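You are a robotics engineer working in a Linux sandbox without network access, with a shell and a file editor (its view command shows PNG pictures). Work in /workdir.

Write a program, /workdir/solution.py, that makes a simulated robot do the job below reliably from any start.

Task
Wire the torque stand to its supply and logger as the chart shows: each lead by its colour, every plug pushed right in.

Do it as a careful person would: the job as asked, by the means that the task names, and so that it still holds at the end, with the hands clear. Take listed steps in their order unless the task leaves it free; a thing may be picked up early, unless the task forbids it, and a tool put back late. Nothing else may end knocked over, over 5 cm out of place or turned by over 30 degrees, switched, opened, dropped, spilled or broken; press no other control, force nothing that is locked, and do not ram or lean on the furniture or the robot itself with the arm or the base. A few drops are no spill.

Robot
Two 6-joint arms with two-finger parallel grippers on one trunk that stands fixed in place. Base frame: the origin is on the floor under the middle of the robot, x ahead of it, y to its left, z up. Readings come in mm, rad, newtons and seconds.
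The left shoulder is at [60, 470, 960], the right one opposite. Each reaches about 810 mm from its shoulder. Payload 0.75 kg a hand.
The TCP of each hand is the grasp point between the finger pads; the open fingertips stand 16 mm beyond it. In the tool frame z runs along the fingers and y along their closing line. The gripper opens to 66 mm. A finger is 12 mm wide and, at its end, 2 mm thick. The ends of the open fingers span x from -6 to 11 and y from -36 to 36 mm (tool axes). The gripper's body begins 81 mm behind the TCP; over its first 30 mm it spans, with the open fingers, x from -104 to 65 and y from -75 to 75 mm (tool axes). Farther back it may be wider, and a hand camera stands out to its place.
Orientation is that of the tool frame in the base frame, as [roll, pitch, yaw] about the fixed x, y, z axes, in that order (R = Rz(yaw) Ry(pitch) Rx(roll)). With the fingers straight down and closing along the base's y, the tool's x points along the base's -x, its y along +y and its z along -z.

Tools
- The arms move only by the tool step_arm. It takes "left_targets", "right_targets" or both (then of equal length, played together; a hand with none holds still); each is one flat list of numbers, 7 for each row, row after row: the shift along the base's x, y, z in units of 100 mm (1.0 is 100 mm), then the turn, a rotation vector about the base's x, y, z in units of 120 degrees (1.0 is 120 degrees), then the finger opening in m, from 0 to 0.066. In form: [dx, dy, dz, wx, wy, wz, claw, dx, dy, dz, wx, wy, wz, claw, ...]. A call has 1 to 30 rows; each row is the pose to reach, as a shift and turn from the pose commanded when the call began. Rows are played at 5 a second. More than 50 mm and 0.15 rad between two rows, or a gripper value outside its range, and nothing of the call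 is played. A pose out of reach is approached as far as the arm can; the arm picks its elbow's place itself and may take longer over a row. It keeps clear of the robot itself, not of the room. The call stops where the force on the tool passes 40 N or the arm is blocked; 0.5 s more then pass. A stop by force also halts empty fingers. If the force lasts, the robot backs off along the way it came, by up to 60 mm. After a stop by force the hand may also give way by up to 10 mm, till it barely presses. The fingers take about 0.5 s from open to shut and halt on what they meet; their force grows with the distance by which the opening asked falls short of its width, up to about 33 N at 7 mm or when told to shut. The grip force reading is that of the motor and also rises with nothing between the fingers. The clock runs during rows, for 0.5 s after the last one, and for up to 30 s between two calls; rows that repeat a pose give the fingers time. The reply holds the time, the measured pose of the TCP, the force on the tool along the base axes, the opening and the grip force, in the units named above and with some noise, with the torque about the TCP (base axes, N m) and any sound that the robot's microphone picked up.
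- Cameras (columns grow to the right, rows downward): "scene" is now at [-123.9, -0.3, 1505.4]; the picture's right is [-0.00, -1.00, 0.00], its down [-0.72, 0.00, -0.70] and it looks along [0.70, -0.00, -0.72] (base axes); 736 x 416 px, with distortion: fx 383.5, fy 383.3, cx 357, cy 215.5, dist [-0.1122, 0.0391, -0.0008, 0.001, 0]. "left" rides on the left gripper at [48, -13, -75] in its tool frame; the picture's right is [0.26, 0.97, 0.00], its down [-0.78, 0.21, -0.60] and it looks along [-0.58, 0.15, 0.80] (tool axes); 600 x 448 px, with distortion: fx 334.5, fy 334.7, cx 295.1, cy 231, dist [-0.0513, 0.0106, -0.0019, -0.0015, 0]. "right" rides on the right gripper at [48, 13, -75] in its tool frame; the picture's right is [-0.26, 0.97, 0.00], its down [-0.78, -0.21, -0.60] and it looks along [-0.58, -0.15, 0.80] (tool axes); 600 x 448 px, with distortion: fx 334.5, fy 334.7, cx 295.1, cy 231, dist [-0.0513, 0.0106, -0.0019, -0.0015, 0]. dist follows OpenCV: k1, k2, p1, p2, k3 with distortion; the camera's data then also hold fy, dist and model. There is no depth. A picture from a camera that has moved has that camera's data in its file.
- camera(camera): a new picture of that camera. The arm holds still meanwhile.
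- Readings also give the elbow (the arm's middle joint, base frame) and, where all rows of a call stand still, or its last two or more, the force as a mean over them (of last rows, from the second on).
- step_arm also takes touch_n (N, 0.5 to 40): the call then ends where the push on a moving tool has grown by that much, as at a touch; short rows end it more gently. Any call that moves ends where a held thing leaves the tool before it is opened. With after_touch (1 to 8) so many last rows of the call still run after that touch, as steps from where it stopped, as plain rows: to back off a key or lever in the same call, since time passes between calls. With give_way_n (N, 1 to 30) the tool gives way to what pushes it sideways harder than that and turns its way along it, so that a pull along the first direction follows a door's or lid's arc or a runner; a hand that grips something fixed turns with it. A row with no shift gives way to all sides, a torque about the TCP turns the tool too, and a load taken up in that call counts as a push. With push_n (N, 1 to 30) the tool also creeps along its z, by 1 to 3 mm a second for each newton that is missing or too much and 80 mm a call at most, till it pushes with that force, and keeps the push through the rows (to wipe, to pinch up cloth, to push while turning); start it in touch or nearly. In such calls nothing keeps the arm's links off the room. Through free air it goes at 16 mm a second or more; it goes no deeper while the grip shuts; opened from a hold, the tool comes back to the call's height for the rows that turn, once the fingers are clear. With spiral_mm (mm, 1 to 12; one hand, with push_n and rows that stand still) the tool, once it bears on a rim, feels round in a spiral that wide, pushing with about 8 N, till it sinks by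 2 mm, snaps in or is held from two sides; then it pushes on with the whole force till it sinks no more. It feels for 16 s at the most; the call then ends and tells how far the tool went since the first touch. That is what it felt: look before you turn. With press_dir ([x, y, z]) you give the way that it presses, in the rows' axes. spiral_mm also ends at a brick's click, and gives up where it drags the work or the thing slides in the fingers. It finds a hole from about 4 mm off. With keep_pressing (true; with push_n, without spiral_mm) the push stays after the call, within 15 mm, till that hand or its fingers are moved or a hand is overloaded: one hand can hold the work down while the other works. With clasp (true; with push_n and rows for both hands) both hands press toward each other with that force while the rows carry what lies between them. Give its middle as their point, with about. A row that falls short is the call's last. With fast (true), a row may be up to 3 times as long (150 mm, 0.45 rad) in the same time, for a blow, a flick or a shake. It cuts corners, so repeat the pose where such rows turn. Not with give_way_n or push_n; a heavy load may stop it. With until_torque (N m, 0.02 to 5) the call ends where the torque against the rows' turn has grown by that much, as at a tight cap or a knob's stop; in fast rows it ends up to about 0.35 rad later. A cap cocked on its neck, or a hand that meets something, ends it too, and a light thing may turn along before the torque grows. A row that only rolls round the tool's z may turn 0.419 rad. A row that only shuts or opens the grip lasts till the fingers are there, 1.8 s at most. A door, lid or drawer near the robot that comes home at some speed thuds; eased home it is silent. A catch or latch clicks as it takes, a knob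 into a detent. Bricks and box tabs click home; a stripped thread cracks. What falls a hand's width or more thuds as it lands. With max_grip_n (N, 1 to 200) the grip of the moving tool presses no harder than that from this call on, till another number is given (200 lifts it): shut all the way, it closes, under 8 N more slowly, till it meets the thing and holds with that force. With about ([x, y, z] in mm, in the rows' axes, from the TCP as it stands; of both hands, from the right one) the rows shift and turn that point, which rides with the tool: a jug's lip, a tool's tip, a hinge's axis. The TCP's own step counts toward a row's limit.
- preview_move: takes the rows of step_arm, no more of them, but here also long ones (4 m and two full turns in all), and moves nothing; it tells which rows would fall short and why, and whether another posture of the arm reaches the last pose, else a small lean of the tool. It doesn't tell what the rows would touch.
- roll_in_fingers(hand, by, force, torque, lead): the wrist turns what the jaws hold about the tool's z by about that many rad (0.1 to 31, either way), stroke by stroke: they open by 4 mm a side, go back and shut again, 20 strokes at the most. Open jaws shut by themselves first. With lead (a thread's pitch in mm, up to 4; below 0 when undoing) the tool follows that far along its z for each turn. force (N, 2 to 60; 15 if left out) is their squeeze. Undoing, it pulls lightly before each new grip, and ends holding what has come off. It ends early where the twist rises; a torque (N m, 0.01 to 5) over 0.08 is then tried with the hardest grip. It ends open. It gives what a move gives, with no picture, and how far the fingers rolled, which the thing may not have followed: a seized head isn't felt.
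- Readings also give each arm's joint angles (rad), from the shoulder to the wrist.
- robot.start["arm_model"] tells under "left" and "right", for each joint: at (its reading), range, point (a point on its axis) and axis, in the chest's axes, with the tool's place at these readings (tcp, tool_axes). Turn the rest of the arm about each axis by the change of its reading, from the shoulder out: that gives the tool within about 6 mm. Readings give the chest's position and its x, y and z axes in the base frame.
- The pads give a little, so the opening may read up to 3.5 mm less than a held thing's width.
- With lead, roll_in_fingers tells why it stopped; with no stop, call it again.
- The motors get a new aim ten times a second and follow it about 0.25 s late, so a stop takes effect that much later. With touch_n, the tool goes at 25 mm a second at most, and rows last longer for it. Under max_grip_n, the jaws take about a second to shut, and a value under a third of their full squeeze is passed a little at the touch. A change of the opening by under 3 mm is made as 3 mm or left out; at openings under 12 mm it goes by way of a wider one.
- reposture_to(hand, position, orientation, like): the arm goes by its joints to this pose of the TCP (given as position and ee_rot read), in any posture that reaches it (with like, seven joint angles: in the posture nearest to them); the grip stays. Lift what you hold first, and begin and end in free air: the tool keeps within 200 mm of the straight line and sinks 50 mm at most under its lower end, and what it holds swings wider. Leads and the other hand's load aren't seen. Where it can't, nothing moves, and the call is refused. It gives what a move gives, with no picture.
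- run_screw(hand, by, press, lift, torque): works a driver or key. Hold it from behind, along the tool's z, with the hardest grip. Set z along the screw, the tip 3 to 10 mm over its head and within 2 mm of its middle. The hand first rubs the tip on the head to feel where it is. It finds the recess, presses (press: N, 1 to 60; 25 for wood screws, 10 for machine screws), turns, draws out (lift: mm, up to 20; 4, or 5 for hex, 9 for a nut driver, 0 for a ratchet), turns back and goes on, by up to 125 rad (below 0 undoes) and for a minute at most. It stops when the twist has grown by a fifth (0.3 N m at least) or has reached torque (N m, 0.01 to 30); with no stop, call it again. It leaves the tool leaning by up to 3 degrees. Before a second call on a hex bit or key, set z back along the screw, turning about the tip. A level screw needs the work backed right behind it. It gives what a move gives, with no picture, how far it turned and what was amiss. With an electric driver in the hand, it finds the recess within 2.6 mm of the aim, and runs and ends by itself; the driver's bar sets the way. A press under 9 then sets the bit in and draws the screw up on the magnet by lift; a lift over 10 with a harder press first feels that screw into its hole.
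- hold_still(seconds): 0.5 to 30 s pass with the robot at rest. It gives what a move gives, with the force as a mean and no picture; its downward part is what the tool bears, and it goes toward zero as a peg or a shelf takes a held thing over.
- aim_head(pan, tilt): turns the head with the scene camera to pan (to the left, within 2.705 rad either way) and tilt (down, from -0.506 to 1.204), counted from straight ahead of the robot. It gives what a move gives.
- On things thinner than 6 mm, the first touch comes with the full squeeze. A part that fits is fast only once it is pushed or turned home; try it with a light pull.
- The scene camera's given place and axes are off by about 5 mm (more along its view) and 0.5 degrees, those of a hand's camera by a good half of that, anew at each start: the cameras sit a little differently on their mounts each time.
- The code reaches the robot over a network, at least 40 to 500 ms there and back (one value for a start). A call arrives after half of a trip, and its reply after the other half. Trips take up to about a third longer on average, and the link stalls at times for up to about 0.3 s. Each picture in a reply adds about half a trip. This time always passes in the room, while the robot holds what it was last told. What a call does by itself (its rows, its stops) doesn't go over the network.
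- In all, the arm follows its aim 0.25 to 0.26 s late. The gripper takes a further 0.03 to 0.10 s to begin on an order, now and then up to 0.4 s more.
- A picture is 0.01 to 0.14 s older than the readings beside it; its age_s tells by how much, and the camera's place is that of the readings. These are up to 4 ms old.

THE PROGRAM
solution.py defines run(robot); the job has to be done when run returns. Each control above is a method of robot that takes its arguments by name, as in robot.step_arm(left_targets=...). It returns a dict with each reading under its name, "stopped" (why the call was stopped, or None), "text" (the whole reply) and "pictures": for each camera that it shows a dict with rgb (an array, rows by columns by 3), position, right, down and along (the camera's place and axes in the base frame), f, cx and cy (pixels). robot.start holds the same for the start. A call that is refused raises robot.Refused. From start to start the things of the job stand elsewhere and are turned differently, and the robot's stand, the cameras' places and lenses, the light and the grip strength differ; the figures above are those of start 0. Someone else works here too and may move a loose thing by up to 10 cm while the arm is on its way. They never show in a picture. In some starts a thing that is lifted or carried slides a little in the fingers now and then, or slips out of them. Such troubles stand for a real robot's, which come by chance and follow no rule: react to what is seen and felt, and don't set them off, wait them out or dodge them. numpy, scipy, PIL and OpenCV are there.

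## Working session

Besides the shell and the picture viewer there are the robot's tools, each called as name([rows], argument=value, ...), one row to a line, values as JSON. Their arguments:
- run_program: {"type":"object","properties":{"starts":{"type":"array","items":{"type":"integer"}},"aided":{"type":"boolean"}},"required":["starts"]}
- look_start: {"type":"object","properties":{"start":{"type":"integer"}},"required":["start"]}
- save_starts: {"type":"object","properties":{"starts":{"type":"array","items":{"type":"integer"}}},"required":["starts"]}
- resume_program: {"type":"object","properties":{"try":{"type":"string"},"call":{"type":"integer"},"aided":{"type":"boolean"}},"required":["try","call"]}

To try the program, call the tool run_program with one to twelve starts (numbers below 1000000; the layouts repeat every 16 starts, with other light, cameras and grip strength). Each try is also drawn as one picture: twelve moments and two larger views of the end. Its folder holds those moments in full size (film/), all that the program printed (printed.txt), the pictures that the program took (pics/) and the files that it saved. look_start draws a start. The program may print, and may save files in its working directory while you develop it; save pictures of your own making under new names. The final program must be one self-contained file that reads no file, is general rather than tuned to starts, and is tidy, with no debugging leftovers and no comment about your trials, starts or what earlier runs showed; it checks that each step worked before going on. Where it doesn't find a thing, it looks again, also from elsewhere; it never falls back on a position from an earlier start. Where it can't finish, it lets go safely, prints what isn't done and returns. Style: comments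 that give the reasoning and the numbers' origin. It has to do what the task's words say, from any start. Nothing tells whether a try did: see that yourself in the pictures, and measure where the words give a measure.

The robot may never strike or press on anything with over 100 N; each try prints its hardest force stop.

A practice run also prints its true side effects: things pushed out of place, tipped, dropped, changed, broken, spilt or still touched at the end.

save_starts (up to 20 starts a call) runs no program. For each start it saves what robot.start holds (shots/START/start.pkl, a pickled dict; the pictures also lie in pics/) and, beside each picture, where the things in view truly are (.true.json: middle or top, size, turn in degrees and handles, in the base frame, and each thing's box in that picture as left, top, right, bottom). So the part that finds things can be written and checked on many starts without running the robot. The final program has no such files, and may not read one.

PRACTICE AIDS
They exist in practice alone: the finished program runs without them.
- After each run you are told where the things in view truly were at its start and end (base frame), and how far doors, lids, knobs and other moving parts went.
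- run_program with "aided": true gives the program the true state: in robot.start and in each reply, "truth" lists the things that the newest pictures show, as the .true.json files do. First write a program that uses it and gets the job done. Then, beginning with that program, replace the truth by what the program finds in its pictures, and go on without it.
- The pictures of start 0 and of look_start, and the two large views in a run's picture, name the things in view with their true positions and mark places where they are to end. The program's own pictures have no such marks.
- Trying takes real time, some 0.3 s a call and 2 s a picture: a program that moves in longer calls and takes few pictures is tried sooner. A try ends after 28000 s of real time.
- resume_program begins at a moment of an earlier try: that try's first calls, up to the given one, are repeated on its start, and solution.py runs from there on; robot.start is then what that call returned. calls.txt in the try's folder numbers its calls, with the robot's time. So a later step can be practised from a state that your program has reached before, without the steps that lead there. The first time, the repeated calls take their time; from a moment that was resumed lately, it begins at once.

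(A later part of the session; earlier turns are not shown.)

```bash
cd /workdir; ls; wc -l src/*; cat src/10_head.py src/20_geom.py src/30_arm.py
```

```text
bak
dev
pics
runs
shots
solution.py
src
start0
tmp
   66 src/10_head.py
  179 src/20_geom.py
  162 src/30_arm.py
  114 src/40_boxes.py
   90 src/45_clear.py
   97 src/50_calib.py
  282 src/70_plugs.py
   89 src/80_plan.py
  188 src/85_hand.py
  182 src/90_job.py
 1449 total
"""Wire the torque stand to its supply and logger.

The arms' readings are degrees off, and a socket is less than a millimetre wider than its pin. So the
program first calibrates both arms on the lettering of the three panels, and then steers every grasp
and every insertion by what the hand's camera sees. Lengths are in mm, angles in rad, forces in N.
"""
from collections import namedtuple
from itertools import product

import cv2
import numpy as np
from scipy.optimize import least_squares
from scipy.spatial import cKDTree
from scipy.spatial.transform import Rotation

# ---------------------------------------------------------------- the things of the job

BENCH_HEIGHT = 740.0        # nominal; the calibration measures it
BENCH_FRONT = 215.0         # from its front edge to the panels
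SOCKET_HEIGHT = 42.0        # above the bench

# A box's frame stands on the bench under the middle of its panel: x into the box, y left, z up.
# `place` is how far left of the stand it is. `marks` are the centroids of its sockets and letters as
# (right, up from the sockets), surveyed from close pictures to about 0.1 mm.
Box = namedtuple("Box", "name place half_width height marks")
BOXES = (
    Box("SUPPLY", 260.0, 100.0, 113.0, np.array([
        (-60.0, 0.0), (0.0, 0.0), (60.0, 0.0), (-75.53, 20.06), (-64.89, 19.69), (-55.32, 21.39),
        (-43.21, 19.51), (-15.47, 20.07), (-4.85, 19.7), (4.73, 21.41), (16.86, 19.87), (52.01, 20.04),
        (60.61, 19.99), (68.47, 19.96), (14.24, 52.21), (26.92, 51.9), (62.07, 50.74)])),
    Box("STAND", 0.0, 113.0, 75.0, np.array([
        (-81.0, 0.0), (-27.0, 0.0), (27.0, 0.0), (81.0, 0.0), (-97.08, 20.18), (-88.1, 20.1),
        (-80.28, 21.21), (-72.78, 20.09), (-64.55, 20.39), (-43.74, 20.07), (-35.26, 20.38), (-26.77, 19.77),
        (-18.92, 20.07), (-10.88, 20.08), (7.81, 22.02), (14.96, 21.02), (22.62, 21.3), (30.99, 20.33),
        (38.66, 20.74), (45.58, 21.0), (64.41, 20.05), (72.05, 20.9), (79.93, 20.08), (88.08, 20.09),
        (96.93, 20.12)])),
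    Box("LOGGER", -260.0, 100.0, 113.0, np.array([
        (-60.0, 0.0), (0.0, 0.0), (60.0, 0.0), (-72.05, 20.08), (-60.92, 20.08), (-47.5, 19.57),
        (-12.0, 20.1), (-0.81, 20.09), (12.61, 19.92), (48.07, 20.1), (59.27, 20.1), (73.08, 20.03),
        (7.71, 50.76), (22.37, 52.33), (36.39, 52.16), (50.73, 52.15), (63.59, 52.31), (76.94, 52.79)])),
)
BOX_DEPTH = 150.0

# Each socket as its box and its number among that box's marks.
SOCKETS = {
    "SUPPLY OUT 1": (0, 0), "SUPPLY OUT 2": (0, 1), "SUPPLY MON": (0, 2),
    "STAND MOTOR": (1, 0), "STAND BRAKE": (1, 1), "STAND TORQUE": (1, 2), "STAND SPEED": (1, 3),
    "LOGGER CH 1": (2, 0), "LOGGER CH 2": (2, 1), "LOGGER CH 3": (2, 2),
}

CHART = {
    "red": ("SUPPLY OUT 1", "STAND MOTOR"),
    "blue": ("SUPPLY OUT 2", "STAND BRAKE"),
    "black": ("SUPPLY MON", "LOGGER CH 1"),
    "yellow": ("STAND SPEED", "LOGGER CH 2"),
    "white": ("STAND TORQUE", "LOGGER CH 3"),
}


class Trouble(Exception):
    """A step did not work out; the job goes on from a fresh look."""



class Mistaken(Trouble):
    """What looked like a plug from afar is none, or is no longer there."""

# ---------------------------------------------------------------- geometry

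X, Y, Z = np.eye(3)


def turn(vector):
    """The rotation matrix of a rotation vector."""
    return cv2.Rodrigues(np.asarray(vector, float))[0]


def turn_vector(matrix):
    return Rotation.from_matrix(matrix).as_rotvec()


def nearest_rotation(columns):
    u, _, v = np.linalg.svd(np.array(columns, float).T)
    return u @ v


def norm(vector):
    return float(np.linalg.norm(vector))


def wrap(angle):
    return (angle + np.pi) % (2 * np.pi) - np.pi


class Pose:
    """A place and its axes. `a @ b` chains two poses, and `a(points)` takes points out of a's frame."""

    def __init__(self, p=(0, 0, 0), R=np.eye(3)):
        self.p, self.R = np.array(p, float), R

    def __matmul__(self, other):
        return Pose(self(other.p), self.R @ other.R)

    def __call__(self, points):
        return np.asarray(points, float) @ self.R.T + self.p

    def inverse(self):
        return Pose(-self.p @ self.R, self.R.T)

    def shifted(self, by):
        return Pose(self.p + by, self.R)

    @property
    def yaw(self):
        return float(np.arctan2(self.R[1, 0], self.R[0, 0]))


def nudge(six):
    """A small pose from three shifts and a rotation vector."""
    return Pose(six[:3], turn(six[3:]))


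def flat_pose(x, y, z, yaw):
    return Pose((x, y, z), turn(Z * yaw))


def hand_axes(tilt, roll=0.0):
    """Fingers down and tilted forward to +x, the camera behind them; then rolled about x."""
    return turn(X * roll) @ turn(-Y * tilt) @ np.diag([-1.0, 1.0, -1.0])


def robust_fit(residuals, start, scale):
    return least_squares(residuals, start, loss="cauchy", f_scale=scale, max_nfev=25).x


class View:
    """A picture with its lens and the pose of its camera (x right, y down, z along the view)."""

    def __init__(self, picture):
        self.rgb = np.asarray(picture["rgb"], np.float32)
        self.pose = Pose(picture["position"], nearest_rotation([picture[k] for k in ("right", "down", "along")]))
        self.focal = np.array([picture["f"], picture.get("fy", picture["f"])], float)
        self.centre = np.array([picture["cx"], picture["cy"]], float)
        self.dist = np.array(picture.get("dist", np.zeros(5)), float)

    def project(self, points, pose=None):
        pose = pose or self.pose
        local = (np.asarray(points, float) - pose.p) @ pose.R
        # Far outside the picture the lens polynomial means nothing, so points there are held at bay.
        x, y = (np.clip(local[..., i] / np.maximum(local[..., 2], 1.0), -2.0, 2.0) for i in (0, 1))
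        k1, k2, p1, p2, k3 = self.dist
        r2 = x * x + y * y
        near = np.minimum(r2, 2.5)
        gain = 1 + near * (k1 + near * (k2 + near * k3))
        return np.stack([x * gain + 2 * p1 * x * y + p2 * (r2 + 2 * x * x),
                         y * gain + 2 * p2 * x * y + p1 * (r2 + 2 * y * y)], -1) * self.focal + self.centre

    def rays(self, pixels):
        matrix = np.array([[self.focal[0], 0, self.centre[0]], [0, self.focal[1], self.centre[1]], [0, 0, 1]])
        flat = cv2.undistortPointsIter(np.asarray(pixels, float).reshape(-1, 1, 2), matrix, self.dist,
                                       None, None, (cv2.TERM_CRITERIA_COUNT, 20, 0)).reshape(-1, 2)
        return np.c_[flat, np.ones(len(flat))] @ self.pose.R.T

    def sample(self, pixels, image=None):
        """The values of the picture, or of an image like it, at places between the pixels; nan outside it."""
        image = self.rgb if image is None else image
        flat = np.float32(pixels).reshape(1, -1, 2)
        parts = [cv2.remap(image, part, None, cv2.INTER_LINEAR, borderValue=(np.nan,) * 3)
                 for part in np.array_split(flat, flat.shape[1] // 30000 + 1, axis=1)]     # OpenCV's size limit
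        return np.concatenate(parts, axis=1).reshape(np.shape(pixels)[:-1] + image.shape[2:])


class Chain:
    """The six joints of one arm, from the model that the robot gives."""

    USED = [0, 1, 3, 4, 5, 6]       # the model's third joint is a dummy

    def __init__(self, start, hand):
        model = start["arm_model"][hand]
        chest = Pose(start["chest position"], nearest_rotation(start["chest axes"]))
        self.at = np.array(model["at"])[self.USED]
        self.range = np.array(model["range"])[self.USED]
        self.points = chest(np.array(model["point"])[self.USED])
        axes = np.array(model["axis"])[self.USED] @ chest.R.T
        self.axes = axes / np.linalg.norm(axes, axis=1, keepdims=True)
        self.tool = chest @ Pose(model["tcp"], nearest_rotation(model["tool_axes"]))

    def links(self, q):
        """How each link has moved from the model's posture."""
        moved, out = Pose(), []
        for axis, point, angle in zip(self.axes, self.points, q - self.at):
            R = turn(axis * angle)
            moved = moved @ Pose(point - R @ point, R)
            out.append(moved)
        return out

    def pose(self, q):
        return self.links(q)[-1] @ self.tool

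    def jacobian(self, q):
        """The tool's pose and how it shifts and turns with each joint."""
        links = self.links(q)
        tool = links[-1] @ self.tool
        axes = np.array([link.R @ axis for link, axis in zip(links, self.axes)])
        points = np.array([link(point) for link, point in zip(links, self.points)])
        return tool, np.vstack([np.cross(axes, tool.p - points).T, axes.T])

    def solve(self, goal, q):
        """The joints nearest to q that give the pose, or None."""
        weight = np.array([1, 1, 1, 200, 200, 200.0])       # a turn counts as at the hand's length
        for _ in range(40):
            tool, J = self.jacobian(q)
            error = weight * np.r_[goal.p - tool.p, turn_vector(goal.R @ tool.R.T)]
            if norm(error) < 0.02:
                return q
            J = weight[:, None] * J
            step = np.linalg.solve(J.T @ J + 0.05 * np.eye(6), J.T @ error)
            q = q + step * min(1.0, 0.4 / np.abs(step).max())
        return None

    def posture(self, goal):
        """The joints for a pose with the elbow up and the wrist bent downward, or None.

        All work is done in this one family of postures, so no move has to cross the straight wrist.
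        """
        wrist = goal.p - goal.R[:, 2] * norm(self.tool.p - self.points[4])
        reach = wrist - self.points[1]
        if norm(reach) > norm(self.points[2] - self.points[1]) + norm(self.points[4] - self.points[2]) - 8:
            return None
        q = np.array([0, 0.4, 1.8, 0, 0.8, 0])
        ahead = self.links(q)[3](self.points[4]) - self.points[1]
        q[0] = self.axes[0, 2] * wrap(np.arctan2(reach[1], reach[0]) - np.arctan2(ahead[1], ahead[0]))
        q[5] = q[0]
        q = self.solve(goal, q)
        if q is None:
            return None
        if q[4] < 0:
            q = q * [1, 1, 1, 1, -1, 1] + [0, 0, 0, np.pi, 0, np.pi]
        return self.solve(goal, wrap(q))

    def room(self, q):
        """How far a posture is inside the joints' ranges and from a straight wrist or elbow."""
        return float(np.min(np.r_[q - self.range[:, 0] - 0.1, self.range[:, 1] - q - 0.1,
                                  q[2] - 0.45, 2.5 - abs(q[3]), q[4] - 0.12]))


# ---------------------------------------------------------------- the arms

OPEN = 0.066                # finger openings, in m as the robot takes them
SHUT = 0.0

# Friction holds a joint until its command is this far past it, either way from a middle value that
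# gravity sets. These are first guesses; each arm goes on learning them from its own moves.
SLACK_MIDDLE = np.array([0.0, -0.019, -0.005, 0.0, 0.0, 0.0])
SLACK_HALF = np.array([0.0025, 0.017, 0.006, 0.008, 0.005, 0.009])
STIFFNESS = np.array([200, 260, 380, 100, 170, 100]) * 1000.0       # N mm per rad beyond that, from pushes on a panel


class Arm:
    """One arm, steered by its joints. Its `grip` frame has the tool's axes and lies between the fingertips' ends."""

    def __init__(self, robot, hand):
        self.robot, self.hand = robot, hand
        self.side = 1 if hand == "left" else -1
        self.chain = Chain(robot.start, hand)
        self.claw = OPEN
        self.load = None            # the pose of a held plug in the grip frame
        self.sounds = ""
        self.take_in(robot.start)
        self.command = self.read_pose
        self.slack_middle, self.slack_half = SLACK_MIDDLE.copy(), SLACK_HALF.copy()
        self.given_mount = self.read_pose.inverse() @ View(robot.start["pictures"][hand]).pose
        # What the calibration finds: the joints' zero errors, the camera's place and the fingertips' place.
        self.zero = np.zeros(6)
        self.mount = self.given_mount
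        self.tips = Pose((4.0, 0.0, 16.0))

    def take_in(self, reply):
        hand = self.hand
        self.reply = reply
        self.read_pose = Pose(reply[hand + "_position"], Rotation.from_euler("xyz", reply[hand + "_ee_rot"]).as_matrix())
        # The pose is given more finely than the joint angles, so these are worked out from it.
        coarse = np.array(reply[hand + "_joint angles"])[Chain.USED]
        fine = self.chain.solve(self.read_pose, coarse)
        self.q = fine if fine is not None and np.abs(fine - coarse).max() < 0.03 else coarse
        self.width = reply[hand + "_width"]
        self.sounds += reply.get("heard", "")
        self.force = np.array(reply.get(hand + "_mean force", reply[hand + "_ft_force"]), float)

    def grip(self, q=None):
        return self.chain.pose((self.q if q is None else q) + self.zero) @ self.tips

    def joints_for(self, grip, near=None):
        """The joint readings at which the fingertips truly have this pose, or None."""
        tool = grip @ self.tips.inverse()
        q = self.chain.posture(tool) if near is None else self.chain.solve(tool, near + self.zero)
        return None if q is None or self.chain.room(q - self.zero) < 0 else q - self.zero

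    def look(self):
        """A picture from the hand, with the calibrated pose of its camera."""
        view = View(self.robot.camera(camera=self.hand)["pictures"][self.hand])
        q = self.chain.solve(view.pose @ self.given_mount.inverse(), self.q)
        view.arm, view.width, view.q = self, self.width, self.q if q is None else q
        view.pose = self.chain.pose(view.q + self.zero) @ self.mount
        return view

    def play(self, commands, rest=2, **options):
        """Send joint commands as rows of step_arm; `rest` rows more let the arm settle and average the force."""
        poses = [self.chain.pose(q) for q in commands] or [self.command]
        poses += poses[-1:] * rest
        while poses:
            # A row may be 50 mm and 0.15 rad long, and a call 30 rows.
            batch, last = [], self.command
            while poses and len(batch) < 30:
                shift, rotation = poses[0].p - last.p, turn_vector(poses[0].R @ last.R.T)
                part = min(1.0, 48 / (norm(shift) + 1e-9), 0.14 / (norm(rotation) + 1e-9))
                last = poses.pop(0) if part == 1 else Pose(last.p + part * shift, turn(part * rotation) @ last.R)
                batch.append(last)
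            rows = [np.r_[(pose.p - self.command.p) / 100, turn_vector(pose.R @ self.command.R.T) / np.radians(120),
                          self.claw] for pose in batch]
            targets = [round(float(value), 7) for value in np.concatenate(rows)]
            self.take_in(self.robot.step_arm(**{self.hand + "_targets": targets}, **options))
            if self.reply["stopped"] or "out of reach" in self.reply["text"]:
                # The robot has then put its command where the hand is.
                self.command = self.read_pose
                return False
            self.command = last
        return True

    def move(self, path, learn=1.0, **options):
        """Go through joint postures. Each command leads its joint by the slack in the way that it moves."""
        commands, before = [], self.q
        for q in path:
            way = np.clip((q - before) / 0.0007, -1, 1)
            lead = self.slack_middle + way * self.slack_half
            count = int(np.ceil(max(np.abs(q - before).max() / 0.1, 1e-6)))
            commands += [before + (q - before) * i / count + lead for i in range(1, count + 1)]
            before = q
        began = path[-2] if len(path) > 1 else self.q
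        if not self.play(commands, **options):
            raise Trouble(f"the {self.hand} arm was stopped: {self.reply['stopped'] or 'out of reach'}")
        # A joint that has moved freely rests at the edge of its slack, which shows where that edge is.
        moved = (np.abs(way) == 1) & ((self.q - began) * way > 0.002)
        surprise = np.clip(commands[-1] - self.q - lead, -0.015, 0.015) * moved * learn
        self.slack_middle += 0.25 * surprise
        self.slack_half = np.maximum(self.slack_half + 0.15 * surprise * way, 0.001)

    def line(self, goal, start=None, step=20.0):
        """The postures along a straight line to a pose of the grip."""
        q = self.q if start is None else start
        here = self.grip(q)
        rotation = turn_vector(goal.R @ here.R.T)
        count = int(np.ceil(max(norm(goal.p - here.p) / step, norm(rotation) / 0.15, 1e-6)))
        path = []
        for part in np.arange(1, count + 1) / count:
            q = self.joints_for(Pose(here.p + part * (goal.p - here.p), turn(part * rotation) @ here.R), q)
            if q is None:
                raise Trouble(f"the {self.hand} arm does not reach")
            path.append(q)
        return path

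    def slide(self, goal, step=20.0, learn=1.0):
        self.move(self.line(goal, step=step), learn)

    def feel(self, goal):
        """Slide slowly, and stop at a touch; tells how far short of the goal the hand is then."""
        try:
            self.move(self.line(goal, step=3.0), 0.0, touch_n=14)
        except Trouble:
            pass
        return norm(self.grip().p - goal.p)

    def press(self, goal, point, force):
        """Hold the grip at a pose while a point that rides with it pushes on something with a force.

        The joints are springs of unlike strength, so a command that simply lies beyond the thing also
        pushes it down. Each joint is therefore wound up by just the torque that this force needs, and by
        the slack in the way that it will move when the thing yields.
        """
        q = self.line(goal)[-1]
        tool, J = self.chain.jacobian(q + self.zero)
        torques = J.T @ np.r_[force, np.cross(point - tool.p, force)]
        way = np.clip(np.linalg.solve(J, np.r_[force / norm(force), 0, 0, 0]) / 0.0003, -1, 1)
        return self.play([q + torques / STIFFNESS + self.slack_middle + way * self.slack_half])

    def relax(self):
        """Put each command in the middle of its slack: the hand then stays put when it lets go."""
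        self.play([self.q + self.slack_middle])

    def set_claw(self, opening):
        self.claw = opening
        self.play([], rest=4)

    @property
    def parking(self):
        """A posture out to the side and up, clear of the bench and of the head's view."""
        return self.chain.posture(Pose((250, 480 * self.side, 1080), hand_axes(0.0)))

    def settle_command(self):
        """At the parking place: name a pose outright, so that the robot's command is known exactly."""
        q = self.parking
        pose = self.chain.pose(q)
        self.take_in(self.robot.reposture_to(
            hand=self.hand, position=pose.p.tolist(), orientation=Rotation.from_matrix(pose.R).as_euler("xyz").tolist(),
            like=np.insert(q, 2, 0).tolist()))
        self.command = pose
```

```bash
cd /workdir; cat src/80_plan.py src/85_hand.py
```

```text
# ---------------------------------------------------------------- choosing grasps

GRIP_AT = 13.0              # the fingers take the body this far behind its front face
WIDE = 0.027                # an opening that lets the camera see the plug, and clears a neighbour 38 mm away
NARROW = 0.021              # 4 mm to spare on each side, and no room for a cord
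HOVER = 65.0                # the first look at a plug is from this far back along the fingers
STAND_OFF = 45.0            # with its pin this far from the panel, a held plug shows against the mat


class Grasp(namedtuple("Grasp", "tilt roll skew backward")):
    """How the hand leans and turns as it takes a lying plug. Unless backward, the pin points away from the camera."""

    def on(self, plug, opening=BODY_WIDTH):
        """The grip's pose, with the lowest corner of the fingertips 0.5 mm over the bench."""
        tilt, roll = self.tilt, self.roll
        corner = 5 * abs(np.sin(tilt)) * np.cos(roll) + (opening / 2 + 1.6) * abs(np.sin(roll))
        depth = (BODY_WIDTH / 2 - 0.5 - corner) / (np.cos(tilt) * np.cos(roll))
        axes = turn(Z * (self.skew + np.pi * self.backward)) @ hand_axes(tilt, roll)
        return plug @ Pose((-GRIP_AT, 0, 0), axes) @ Pose((0, 0, depth))

    @property
    def load(self):
        """The plug's pose in the grip frame. The shutting fingers turn and roll it until it lies flat between them."""
        return self._replace(roll=0.0, skew=0.0).on(Pose()).inverse()

    @property
    def cost(self):
        return 4 * self.roll ** 2 + abs(self.roll) + 1.5 * abs(self.skew) + abs(self.tilt - 0.38) + 0.2 * self.backward


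def grasps_of(*choices):
    return sorted((Grasp(*choice) for choice in product(*choices)), key=lambda grasp: grasp.cost)


# To plug in, the hand has to lean back from the panel by 0.28 at least. To shift a plug, any lean will do.
ROLLS, SKEWS = (0.0, 0.15, -0.15, 0.3, -0.3), (0.0, 0.2, -0.2, 0.4, -0.4)
PLUGGING_GRASPS = grasps_of((0.3, 0.38, 0.48), ROLLS, SKEWS, [False])
SHIFTING_GRASPS = grasps_of((0.38, 0.15, -0.1, 0.58), ROLLS + (0.45, -0.45), (0.0, 0.4, -0.4), (False, True))


def ease(arm, grips, room, opening, but=None):
    """How far the arm stays from its joints' limits through these poses; None where it can't take them."""
    points, q, least = hand_points(opening), None, np.inf
    if any(room.clearance(grip(points), but) < 3 for grip in grips):
        return None
    for grip in grips:
        q = arm.joints_for(grip, q)
        if q is None:
            return None
        least = min(least, arm.chain.room(q))
    return least


def can_take(arm, grip, room):
    grips = [grip @ Pose((0, 0, -back)) for back in (0, HOVER / 2, HOVER)]
    return (ease(arm, grips, room, WIDE * 1000) or 0) > 0.04


def best_grasp(arm, plug, grasps, room):
    return next((grasp for grasp in grasps if can_take(arm, grasp.on(plug), room)), None)


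def pin_at(socket, depth, colour, roll):
    """The pose of a plug whose pin is this deep in a socket."""
    return socket @ Pose((depth - PINS[colour][0], 0, 0), turn(X * roll))


def roll_to_plug(arm, load, colour, name, room):
    """The turn about the pin with which the arm most easily puts a held plug into a socket, or None."""
    scores = {}
    for roll in (0.0, 0.2, -0.2, 0.4, -0.4):
        grips = [pin_at(room.socket(name), depth, colour, roll) @ load.inverse()
                 for depth in (PINS[colour][0], -STAND_OFF / 2, -STAND_OFF)]
        spare = ease(arm, grips, room, BODY_WIDTH, but=name)
        if spare is not None and spare > 0.04:
            scores[roll] = min(spare, 0.25) - 0.2 * abs(roll)
    return max(scores, key=scores.get, default=None)


def clutter(view, points, hidden=()):
    """The share of some places (the last but one axis) that don't look like bare mat; `hidden` pieces are passed over."""
    busy = np.float32(1 - greenness(cv2.GaussianBlur(view.rgb, (0, 0), 0.8)))
    for piece in hidden:
        hull = np.int32(cv2.convexHull(np.float32(view.project(piece))))
        cv2.fillConvexPoly(busy, hull, 0.0)
        cv2.polylines(busy, [hull], True, 0.0, 7)
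    return np.nan_to_num(view.sample(view.project(points), busy), nan=0.3).mean(-1)


# ---------------------------------------------------------------- handling one plug

HELD_WIDTH = 11.8           # what the opening reads on a plug's body, the pads giving a little


def holds(arm):
    return arm.claw == SHUT and abs(arm.width - HELD_WIDTH) < 1.5


def landing(view, arm, colour, plug, grasp, room):
    """How far along a plug from the grip the fingers can come down without meeting a cord, and how much is in the way.

    One picture doesn't tell how high a cord is, so all of the fingers' last 32 mm of way has to look free.
    """
    own = [plug(piece) for piece in plug_pieces(colour)] + fingers_in(view)
    swept = np.array(list(product((-5, 0, 5), (-14, -11, -8, -4, 0, 4, 8, 11, 14), np.arange(-32, 0, 5))))
    offsets = np.array([0, 6, -6, 12, -12, 18, -18, 24, -24, 30, -30])
    busy = clutter(view, np.array([grasp.on(plug @ Pose(offset * X))(swept) for offset in offsets]), own)
    note('landing', busy)  #DEV
    # Coming from the pin's side shoves a cord to the rear, where it does no harm.
    for i in np.argsort(busy + 0.0006 * np.abs(offsets) + 0.02 * (offsets < 0)):
        if can_take(arm, grasp.on(plug @ Pose(offsets[i] * X)), room):
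            return offsets[i], busy[i]
    return 0, busy[0]


def sight_load(arm, colour):
    """Look how the plug sits in the fingers. Gives the picture."""
    if not holds(arm):
        raise Trouble(f"the {colour} plug is not between the fingers")
    view = arm.look()
    grip = arm.grip(view.q)
    before = grip @ arm.load
    # The fingers fix all but a slide between them and a turn about their closing line.
    fit = fit_plug(view, colour, before, [2.5, 1.5, 2.5, 0.03, 0.12, 0.02], held=True, keep_range=True)
    n = 1  #DEV
    if fit.share < 0.45 or norm((body_middle(fit.pose) - body_middle(before)) @ grip.R[:, ::2]) > 2:
        n = 15  #DEV
        for slide, pitch in product((0, -4, 4, -8, 8), (0, 0.2, -0.2)):
            guess = before @ Pose((slide - GRIP_AT, 0, 0), turn(Y * pitch)) @ Pose((GRIP_AT, 0, 0))
            other = fit_plug(view, colour, guess, [2.5, 1.5, 0.6, 0.03, 0.12, 0.02], held=True)
            if other.share > fit.share + 0.05:
                fit = other
    d = before.inverse() @ fit.pose; note('load', d.p, np.degrees(turn_vector(d.R)), fit.share, n, arm.width)  #DEV
    if fit.share > 0.3:
        arm.load = grip.inverse() @ fit.pose
    return view


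def pick(arm, colour, plug, grasps, room):
    """Take up the plug that lies about there, with the best of these grasps."""
    arm.claw = WIDE
    for _ in range(3):
        grasp = best_grasp(arm, plug, grasps, room)
        if grasp is None:
            raise Trouble(f"the {arm.hand} hand can't get at the {colour} plug")
        hover = grasp.on(plug) @ Pose((0, 0, -HOVER))
        travel(arm, arm.joints_for(hover), room, 3, 40 if norm(hover.p - arm.grip().p) < 50 else 60)
        view = arm.look()
        found = plugs_from_hand(view, colour, body_middle(plug), 30, room.bench)
        if not found:
            raise Mistaken(f"no {colour} plug where one was seen")
        plug, before = found[0].pose, plug
        note('hover', plug.p - before.p, np.degrees(wrap(plug.yaw - before.yaw)), found[0].share, tuple(grasp))  #DEV
        if norm(plug.p - before.p) < 15 and abs(wrap(plug.yaw - before.yaw)) < 0.25 and can_take(arm, grasp.on(plug), room):
            break
    else:
        raise Trouble(f"the {colour} plug doesn't keep its place")

    offset, busy = landing(view, arm, colour, plug, grasp, room)
    arm.slide(grasp.on(plug @ Pose(offset * X)) @ Pose((0, 0, -24)))
    view = arm.look()
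    fit = fit_plug(view, colour, plug, [2, 2, 1.5, 0.2, 0.06, 0.05])
    note('near', fit.pose.p - plug.p, fit.share, 'z', body_middle(fit.pose)[2] - room.bench, 'offset', offset, busy)  #DEV
    if fit.share < 0.25:
        raise Trouble(f"the {colour} plug has moved")
    plug = lying(fit.pose, view, room.bench)

    # Down beside the plug, and from a landing elsewhere along it, which shoves a crossing cord aside.
    opening = NARROW + 0.01 * abs(grasp.skew)
    arm.set_claw(opening)
    for spot in [plug @ Pose(offset * X), plug][:1 + bool(offset)]:
        if arm.feel(grasp.on(spot, opening * 1000).shifted(2 * Z)) > 5:
            raise Trouble(f"something is in the way beside the {colour} plug")
    arm.slide(grasp.on(plug, opening * 1000), learn=0.0)
    note('down', arm.grip().p - grasp.on(plug, opening * 1000).p, arm.force)  #DEV
    if abs(grasp.roll) > 0.2:
        # A rolled hand can go deeper once its lower finger has come in.
        arm.set_claw(0.016)
        arm.slide(grasp.on(plug, 16), learn=0.0)
    arm.set_claw(SHUT)
    arm.load = Pose(arm.grip().inverse()(plug(-GRIP_AT * X)) * [1, 0, 1], grasp.load.R) @ Pose(GRIP_AT * X)
    note('shut', arm.width, arm.load.inverse().p)  #DEV
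    if not holds(arm):
        raise Trouble(f"the fingers missed the {colour} plug or caught a cord with it")
    arm.slide(arm.grip() @ Pose((0, 0, -45)), learn=0.0)
    sight_load(arm, colour)


def let_go(arm):
    """Open, and draw the fingers back along themselves."""
    arm.relax()
    arm.set_claw(WIDE)
    arm.load = None
    arm.slide(arm.grip() @ Pose((0, 0, -35)), learn=0.0)


def put_down(arm, grip, room):
    travel(arm, arm.joints_for(grip @ Pose((0, 0, -HOVER))), room, 3)
    arm.slide(grip @ Pose((0, 0, -22)))
    arm.feel(grip)
    let_go(arm)


def panel_shift(view, name, room, hidden=()):
    """How far the marks round a socket lie from where the calibration has them, or None if none shows."""
    box = SOCKETS[name][0]
    local = room.boxes[box].inverse()
    known = panel_points(BOXES[box].marks)
    known = known[np.abs(known[:, 1] - local(room.socket(name).p)[1]) < 45]
    # A mark that the plug covers in part has a false middle.
    for piece in hidden:
        known = known[~inside(view.project(room.boxes[box](known)), view.project(piece), 12)]
    marks = dark_marks(view)
    if not len(marks) or not len(known):
        return None
    eye, rays = local(view.pose.p), view.rays(marks) @ local.R.T
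    seen = eye - rays * (eye[0] / np.maximum(rays[:, :1], 1e-3))
    distance, index = cKDTree(seen).query(known)
    shifts = (seen[index] - known)[distance < 3]
    note('marks', *shifts[:, 1:])  #DEV
    return room.boxes[box].R @ np.median(shifts, 0) if len(shifts) else None


def insert(arm, colour, name, roll, room):
    """Carry the held plug to a socket and push it home."""
    socket, pin = room.socket(name), PINS[colour][0]
    ahead = socket.R[:, 0]

    def grip_at(depth):
        return pin_at(socket, depth, colour, roll) @ arm.load.inverse()

    def tip():
        return socket.inverse()((arm.grip() @ arm.load)(pin * X))

    def push_home():
        """Push harder step by step, and no more than the socket needs. Gives the depths on the way, or None once home."""
        arm.sounds, sideways, depths = "", np.zeros(3), []
        for force in (6, 10, 14, 18, 21, 24, 27, 30, 32, 34):
            home = "snap" in arm.sounds
            went_on = arm.press(grip_at(tip()[0]), socket.p, force * ahead + sideways)
            note('press', force, tip(), arm.force, arm.width)  #DEV
            if home:
                break
            depths.append(tip()[0])
            # A pin goes in 2 mm almost freely. Short of that it is on the panel, and more force is of no use.
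            if not went_on or not holds(arm) or norm(tip()[1:]) > 3.5 or (force >= 14 and depths[-1] < 1.0):
                break
            sideways += socket.R @ ((0.3 * arm.force @ socket.R - tip()) * [0, 1, 1])
        return None if "snap" in arm.sounds else depths

    travel(arm, arm.joints_for(grip_at(-STAND_OFF)), room, 3)
    sight_load(arm, colour)
    for aside in (0.0, 0.0, 1.2, -1.2):
        for depth in (-22, -11):
            arm.slide(grip_at(depth))
            view = sight_load(arm, colour)
            plug = arm.grip(view.q) @ arm.load
            shift = panel_shift(view, name, room, [plug(piece) for piece in plug_pieces(colour)[:3]])
            if shift is not None:
                socket = room.socket(name).shifted(shift + aside * Z)
        for depth in (-6, -3.5, -1.5, 1.5):
            arm.slide(grip_at(depth), learn=1.5 * (depth < -2))
            note('step', depth, tip(), arm.force)  #DEV
        depths = push_home()
        if depths is None:
            room.filled[name] = colour
            return let_go(arm)
        note('MISS'); arm.look()  #DEV
        if len(depths) > 2 and np.ptp(depths[1:5]) < 0.7:
            # The pin stood on the panel: that tells its distance, the one thing that the camera judges badly.
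            ray = arm.load(pin * X) - (arm.tips.inverse() @ arm.mount).p
            arm.load = arm.load.shifted(-ray * (depths[1] - 0.2) / (ray @ arm.load.R[:, 0]))
        arm.relax()
        arm.slide(arm.grip().shifted(-(tip()[0] + 32) * ahead), learn=0.0)
    raise Trouble(f"the {colour} plug doesn't go into {name}")
```

```bash
cd /workdir; cat src/90_job.py src/45_clear.py; cat dev/wrap.py
```

```text
# ---------------------------------------------------------------- the job

CORD_REACH = {colour: 520.0 if colour == "black" else 380.0 for colour in CHART}     # the cords' lengths less 60 mm


class Job:
    def __init__(self, robot):
        self.robot = robot
        self.arms = [Arm(robot, hand) for hand in ("left", "right")]
        self.room = None
        self.head_error = Pose()
        self.mistakes = []                      # (colour, place) where the head saw a plug and the hand none
        self.setbacks = dict.fromkeys(CHART, 0)

    def head_view(self, pan=0.0, tilt=0.85):
        self.robot.aim_head(pan=pan, tilt=tilt)
        view = View(self.robot.camera(camera="scene")["pictures"]["scene"])
        view.pose = view.pose @ self.head_error
        return view

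    def prepare(self):
        """Find the boxes, and calibrate the arms and then the head on them."""
        for arm in self.arms:
            arm.move([arm.parking], learn=0.0)
            arm.settle_command()
        for pan, tilt in ((0.0, 0.85), (0.0, 0.7), (0.3, 0.85), (-0.3, 0.85)):
            view = self.head_view(pan, tilt)
            row = find_row(view)
            if row is not None:
                break
        else:
            raise Trouble("the boxes were not found")
        calibration = Calibration(self.arms, row)
        self.room = calibration.room
        for arm in self.arms:
            good = calibrate(arm, calibration)
            park(arm, self.room)
            note(arm.hand, 'views', good, max(m.std() for m in calibration.misfits(calibration.values)))  #DEV
            if good < 5:
                raise Trouble(f"the {arm.hand} camera did not make out the panels")
        self.head_error = view.pose.inverse() @ self.room.row @ row.inverse() @ view.pose

    def open_sockets(self, colour):
        return [name for name in CHART[colour] if name not in self.room.filled]

    def loose_plugs(self, view, colour):
        """As many plugs of a colour as are still out, the likeliest of those that the head sees."""
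        def trust(seen):
            middle = body_middle(seen.pose)
            return seen.score - 0.3 * sum(norm(middle - place) < 15 for which, place in self.mistakes if which == colour)

        found = sorted(plugs_from_head(view, colour, self.room.row), key=trust, reverse=True)
        return [seen.pose for seen in found[:len(self.open_sockets(colour))] if trust(seen) > 0.3]

    def plugging_grasps(self, arm, colour, name):
        fitting = {grasp.tilt: roll_to_plug(arm, grasp.load, colour, name, self.room) is not None
                   for grasp in PLUGGING_GRASPS if not grasp.roll}
        return [grasp for grasp in PLUGGING_GRASPS if fitting[grasp.tilt]]

    def tasks(self, colour, plugs):
        """Which plug goes to which socket. Seen from behind, the left plug takes the left socket, or the cord would loop."""
        sockets = sorted(self.open_sockets(colour), key=lambda name: self.room.socket(name).p[1])
        if len(plugs) < 2:
            return list(product(plugs, sockets))
        left = plugs[0].R[:, 1] + plugs[1].R[:, 1]
        return list(zip(sorted(plugs, key=lambda plug: plug.p @ left), sockets))

    def way(self, colour, plug, name):
        """The best way to get on with a plug, as (cost, arm, grasps), or None. If need be, it is only shifted at first."""
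        for extra, choices in ((0, lambda arm: self.plugging_grasps(arm, colour, name)), (1, lambda arm: SHIFTING_GRASPS)):
            ways = []
            for arm in self.arms:
                grasps = choices(arm)
                grasp = best_grasp(arm, plug, grasps, self.room)
                if grasp:
                    ways.append((extra + grasp.cost + norm(self.room.socket(name).p - arm.chain.points[1]) / 1000, arm, grasps))
            if ways:
                return min(ways, key=lambda way: way[0])
        return None

    def resting_place(self, arm, colour, name, view):
        """The grip's pose for laying the held plug on bare mat, where it can be taken for its socket."""
        room, here = self.room, arm.grip() @ arm.load
        anchors = [room.socket(other).p for other in CHART[colour] if other in room.filled]
        takers = [(other, self.plugging_grasps(other, colour, name)[:3]) for other in self.arms]
        spots = [room.row @ flat_pose(x, y, BODY_WIDTH / 2, yaw) @ Pose((GRIP_AT, 0, 0))
                 for x in (-75, -100, -125) for y in range(-350, 351, 25) for yaw in np.arange(-5, 7) * np.pi / 6]
        around = np.c_[grid(np.arange(-36, 10, 4), np.arange(-20, 21, 4)), np.full(132, -4)]
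        busy = clutter(view, np.array([spot(around) for spot in spots]))
        # The cord is stiff: drawn along it follows, but pushed back it shoves its loop about.
        costs = [15 * share + norm(spot.p - here.p) / 400 + abs(wrap(spot.yaw - here.yaw)) / 4
                 + max(0, (here.p - spot.p) @ here.R[:, 0]) / 100 + norm(spot.p - room.socket(name).p) / 600
                 for spot, share in zip(spots, busy)]
        for i in np.argsort(costs):
            if all(norm(spots[i].p - anchor) < CORD_REACH[colour] for anchor in anchors):
                grip = spots[i].shifted(Z) @ arm.load.inverse()
                # The cord may turn the plug a little once it is let go.
                if can_take(arm, grip, room) and any(
                        all(best_grasp(other, spots[i] @ flat_pose(0, 0, 0, more), grasps, room) for more in (-0.2, 0.2))
                        for other, grasps in takers):
                    note('rest at', room.row.inverse()(spots[i].p), np.degrees(spots[i].yaw), busy[i])  #DEV
                    return grip
        raise Trouble(f"no place to lay the {colour} plug")

    def harm(self, plug, name, loose):
        """How much the cord from this socket would lie over the plugs that are still out."""
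        local = self.room.row.inverse()
        own, other = (local(self.room.socket(which).p)[1] for which in
                      sorted(next(pair for pair in CHART.values() if name in pair), key=lambda which: which != name))
        # It leaves the plug straight and then bends toward its other end. Near the panel it is in the air, which is worst.
        cord = np.array([(-20 - 13 * i, own + np.sign(other - own) * 0.4 * i * i) for i in range(12)])
        middles = [local(body_middle(pose))[:2] for plugs in loose.values() for pose in plugs if pose is not plug]
        return sum(((1 - ramp(np.linalg.norm(cord - middle, axis=1), 20, 55)) * np.linspace(1.5, 0.5, 12)).max()
                   for middle in middles)

    def one_plug(self):
        """Look over the bench and get on with one plug. Tells whether there was one to get on with."""
        for pan, tilt in ((0.0, 0.85), (0.25, 1.0), (-0.25, 1.0)):
            view = self.head_view(pan, tilt)
            loose = {colour: self.loose_plugs(view, colour) for colour in CHART
                     if self.open_sockets(colour) and self.setbacks[colour] < 8}
            options = []
            for colour in loose:
                for plug, name in self.tasks(colour, loose[colour]):
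                    way = self.way(colour, plug, name)
                    where = self.room.row.inverse()(body_middle(plug))
                    note(' ', colour, where[:2], '%.0f' % np.degrees(plug.yaw), name, way and '%.2f %s' % (way[0], way[1].hand), self.harm(plug, name, loose))  #DEV
                    if way:
                        # A plug near the bench's edge could be swept off, and a lead once begun is best finished.
                        haste = ramp(-where[0], BENCH_FRONT - 70, BENCH_FRONT - 20) + 0.5 * (len(self.open_sockets(colour)) == 1)
                        cost = self.harm(plug, name, loose) + 0.3 * way[0] - haste + 0.7 * self.setbacks[colour]
                        options.append((cost, colour, plug, name, *way[1:]))
            if options:
                self.handle(*min(options, key=lambda option: option[0])[1:], view)
                return True
        return False

    def handle(self, colour, plug, name, arm, grasps, view):
        note('==', colour, arm.hand, name, self.room.row.inverse()(body_middle(plug)), np.degrees(plug.yaw))  #DEV
        try:
            pick(arm, colour, plug, grasps, self.room)
            roll = roll_to_plug(arm, arm.load, colour, name, self.room)
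            checkpoint(self, 'held')  #DEV
            if roll is None:
                self.setbacks[colour] += 0.1
                put_down(arm, self.resting_place(arm, colour, name, view), self.room)
            else:
                insert(arm, colour, name, roll, self.room)
                arm.look()  #DEV
        except Trouble as trouble:
            print(f"{trouble}; looking again")
            self.setbacks[colour] += 1
            if isinstance(trouble, Mistaken):
                self.mistakes.append((colour, body_middle(plug)))
            self.free(arm)
        park(arm, self.room)

    def free(self, arm):
        """After trouble: lower what the hand still holds to the bench, and open."""
        if arm.load is not None and holds(arm):
            above = (arm.grip() @ arm.load)(-GRIP_AT * X)[2] - self.room.bench - BODY_WIDTH / 2
            arm.feel(arm.grip().shifted(-Z * above))
        let_go(arm)

    def work(self):
        while len(self.room.filled) < len(SOCKETS):
            checkpoint(self, 'loop')  #DEV
            if not self.one_plug():
                break


def run(robot):
    job = Job(robot)
    try:
        job.prepare()
        job.work()
    except Trouble as trouble:
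        print(trouble)
    missing = [name for name in SOCKETS if job.room is None or name not in job.room.filled]
    print("not wired: " + ", ".join(missing) if missing else "all five leads are wired")

# ---------------------------------------------------------------- keeping clear


def hand_points(opening):
    """Points on the hand's outside, in the grip frame, for a finger opening in mm.

    The figures are those of the robot's description, and for the fingers those of side views from the other hand.
    """
    half = opening / 2
    slabs = [(0, -5, 5, half + 2), (-18, -12, 10, half + 10), (-36, -18, 13, half + 18),           # fingers
             (-70, -29, 22, half + 27),
             (-97, -26, 20, 75), (-127, -26, 20, 75),                                              # rail
             (-82, 28, 52, 36), (-112, 35, 68, 36),                                                # camera
             (-112, -108, -60, 26), (-170, -108, 30, 35)]                                          # bracket
    return np.array([(x, y, z) for z, x0, x1, wide in slabs
                     for x in (x0, (x0 + x1) / 2, x1) for y in np.linspace(-wide, wide, 5)])


def block_distance(points, low, high):
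    """How far each point is outside a block; below 0 inside it."""
    out = np.maximum(np.subtract(low, points), np.subtract(points, high))
    return np.linalg.norm(np.maximum(out, 0), axis=1) + np.minimum(out.max(1), 0)


class Room:
    """Where the boxes stand and which sockets are filled: all that the hands have to keep clear of."""

    def __init__(self, boxes):
        self.boxes = boxes
        self.filled = {}            # socket: colour

    @property
    def row(self):
        return self.boxes[1]

    @property
    def bench(self):
        return self.row.p[2]

    def socket(self, name):
        box, mark = SOCKETS[name]
        return self.boxes[box] @ Pose(panel_points(BOXES[box].marks[mark])[0])

    def clearance(self, points, but=None):
        """The least distance of some points from the robot's stand, the boxes, the chart and the plugs that are in."""
        # The robot keeps its hands off its base plate and shoulders by its readings, so these are drawn 10 mm larger.
        mirrored = np.c_[points[:, 0], np.abs(points[:, 1]), points[:, 2]]
        blocks = [(mirrored, (-500, -1, 0), (183, 900, 846)), (mirrored, (-500, 370, 0), (165, 570, 1000))]
        for box, pose in zip(BOXES, self.boxes):
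            local = pose.inverse()(points)
            blocks.append((local, (0, -box.half_width, -50), (BOX_DEPTH, box.half_width, box.height)))
            if box.name == "STAND":
                blocks += [(local, (35, -115, -50), (150, 115, 150)), (local, (150, -330, -50), (400, 330, 500))]
        blocks += [(self.socket(name).inverse()(points), (-48, -7, -14), (0, 7, 7)) for name in self.filled if name != but]
        return min(block_distance(*block).min() for block in blocks)


def way_is_clear(arm, postures, room, margin, floor):
    """Whether the hand and its plug keep `margin` from everything and `floor` over the bench between the postures."""
    points = hand_points(max(arm.width, arm.claw * 1000))
    if arm.load is not None:
        points = np.vstack([points, arm.load([(14, 0, 0), (-40, 0, 0)])])
    for a, b in zip(postures, postures[1:]):
        for part in np.linspace(0, 1, int(np.abs(b - a).max() / 0.06) + 3)[1:-1]:
            hand = arm.grip(a + part * (b - a))(points)
            if room.clearance(hand) < margin or hand[:, 2].min() < room.bench + floor:
                return False
    return True


def travel(arm, goal, room, margin=10.0, floor=60.0):
    """Go to a posture by the joints: directly if that is clear, else by places farther back and higher.

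    The usual floor keeps the fingers over the cords that hang from the sockets.
    """

    def withdrawn(q, back, up):
        return arm.joints_for(arm.grip(q).shifted(up * Z - back * room.row.R[:, 0]), q) if back or up else q

    for back, up in ((0, 0), (0, 30), (25, 30), (0, 70), (45, 60), (0, 120), (30, 120), (70, 110), (0, 180), (30, 180)):
        between = [withdrawn(q, back, up) for q in (arm.q, goal)]
        if all(q is not None for q in between) and way_is_clear(arm, between, room, margin, floor):
            return arm.move(between + [goal] if back or up else [goal])
    raise Trouble(f"no clear way for the {arm.hand} arm")


def park(arm, room):
    travel(arm, arm.parking, room)
    arm.settle_command()

import pickle as _pk, time as _tm, traceback as _tb, builtins as _bi, io as _io, base64 as _b64, zlib as _zl, copyreg as _cr
_out=[]; _log=[]; _base=[0]; _cks={}
def note(*a): _out.append('[%d] '%(len(_log)-1+_base[0])+" ".join(np.array2string(x,precision=2,suppress_small=True,max_line_width=200) if isinstance(x,np.ndarray) else '%.2f'%x if isinstance(x,(float,np.floating)) else str(x) for x in a))
class _Enough(BaseException): pass
def print(*a):
    note('PRINT',*a)
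    if 'again' not in str(a): _bi.print(*a)
    elif sum('again' in l for l in _out)>=_MAXT: raise _Enough()
_MAXT=globals().get('_MAXT',4)
class _P(_pk.Pickler):
    def persistent_id(s,o):
        if isinstance(o,_Proxy): return 'robot'
        if isinstance(o,type) and globals().get(o.__name__) is o and o.__module__==Pose.__module__: return o.__name__
        if isinstance(o,np.ndarray) and o.size>100000: return 'none'
def checkpoint(job,tag=''):
    f=_io.BytesIO(); _P(f).dump(job); n=len(_log)-1+_base[0]; _cks[n]=_zl.compress(f.getvalue()); _log[-1][2]['ck']=tag
def restore(robot,blob=None):
    class U(_pk.Unpickler):
        def persistent_load(s,k): return robot if k=='robot' else None if k=='none' else globals()[k]
    return U(_io.BytesIO(_zl.decompress(blob or _b64.b64decode(_CK[1])))).load()
class _Proxy:
    def __init__(s, robot): s._r=robot; s.start=robot.start; s.Refused=robot.Refused; _log.append(('start',None,robot.start)); s.last=robot.start
    def __getattr__(s, name):
        def f(**kw):
            if len(_log)>900: raise _Enough()
            r=getattr(s._r,name)(**kw); s.last=r
            k=dict(r)
            if k.get('pictures'): k['pictures']={c:{**p,'rgb':None} for c,p in k['pictures'].items()}
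            _log.append((name,kw,k))
            if r.get('stopped'): note('STOPPED',r['stopped'][:150])
            for l in r.get('text','').split('\n'):
                if any(w in l for w in ('sound','click','thud','heard','microphone','snap','out of reach')): note('TEXT',l[:200])
            return r
        return f
_run=run
def run(robot):
    t=_tm.time()
    if '_CK' in globals(): _base[0]=_CK[0]
    try: _run(_Proxy(robot))
    except _Enough: _bi.print('dev: stopped after troubles')
    except Exception: note(_tb.format_exc()); _bi.print(_tb.format_exc()[-600:])
    finally:
        note('real',_tm.time()-t,'cpu',_tm.process_time())
        _pk.dump(_log,open('log.pkl','wb')); _pk.dump(_cks,open('cks.pkl','wb')); open('out.txt','w').write('\n'.join(_out)+'\n')
```

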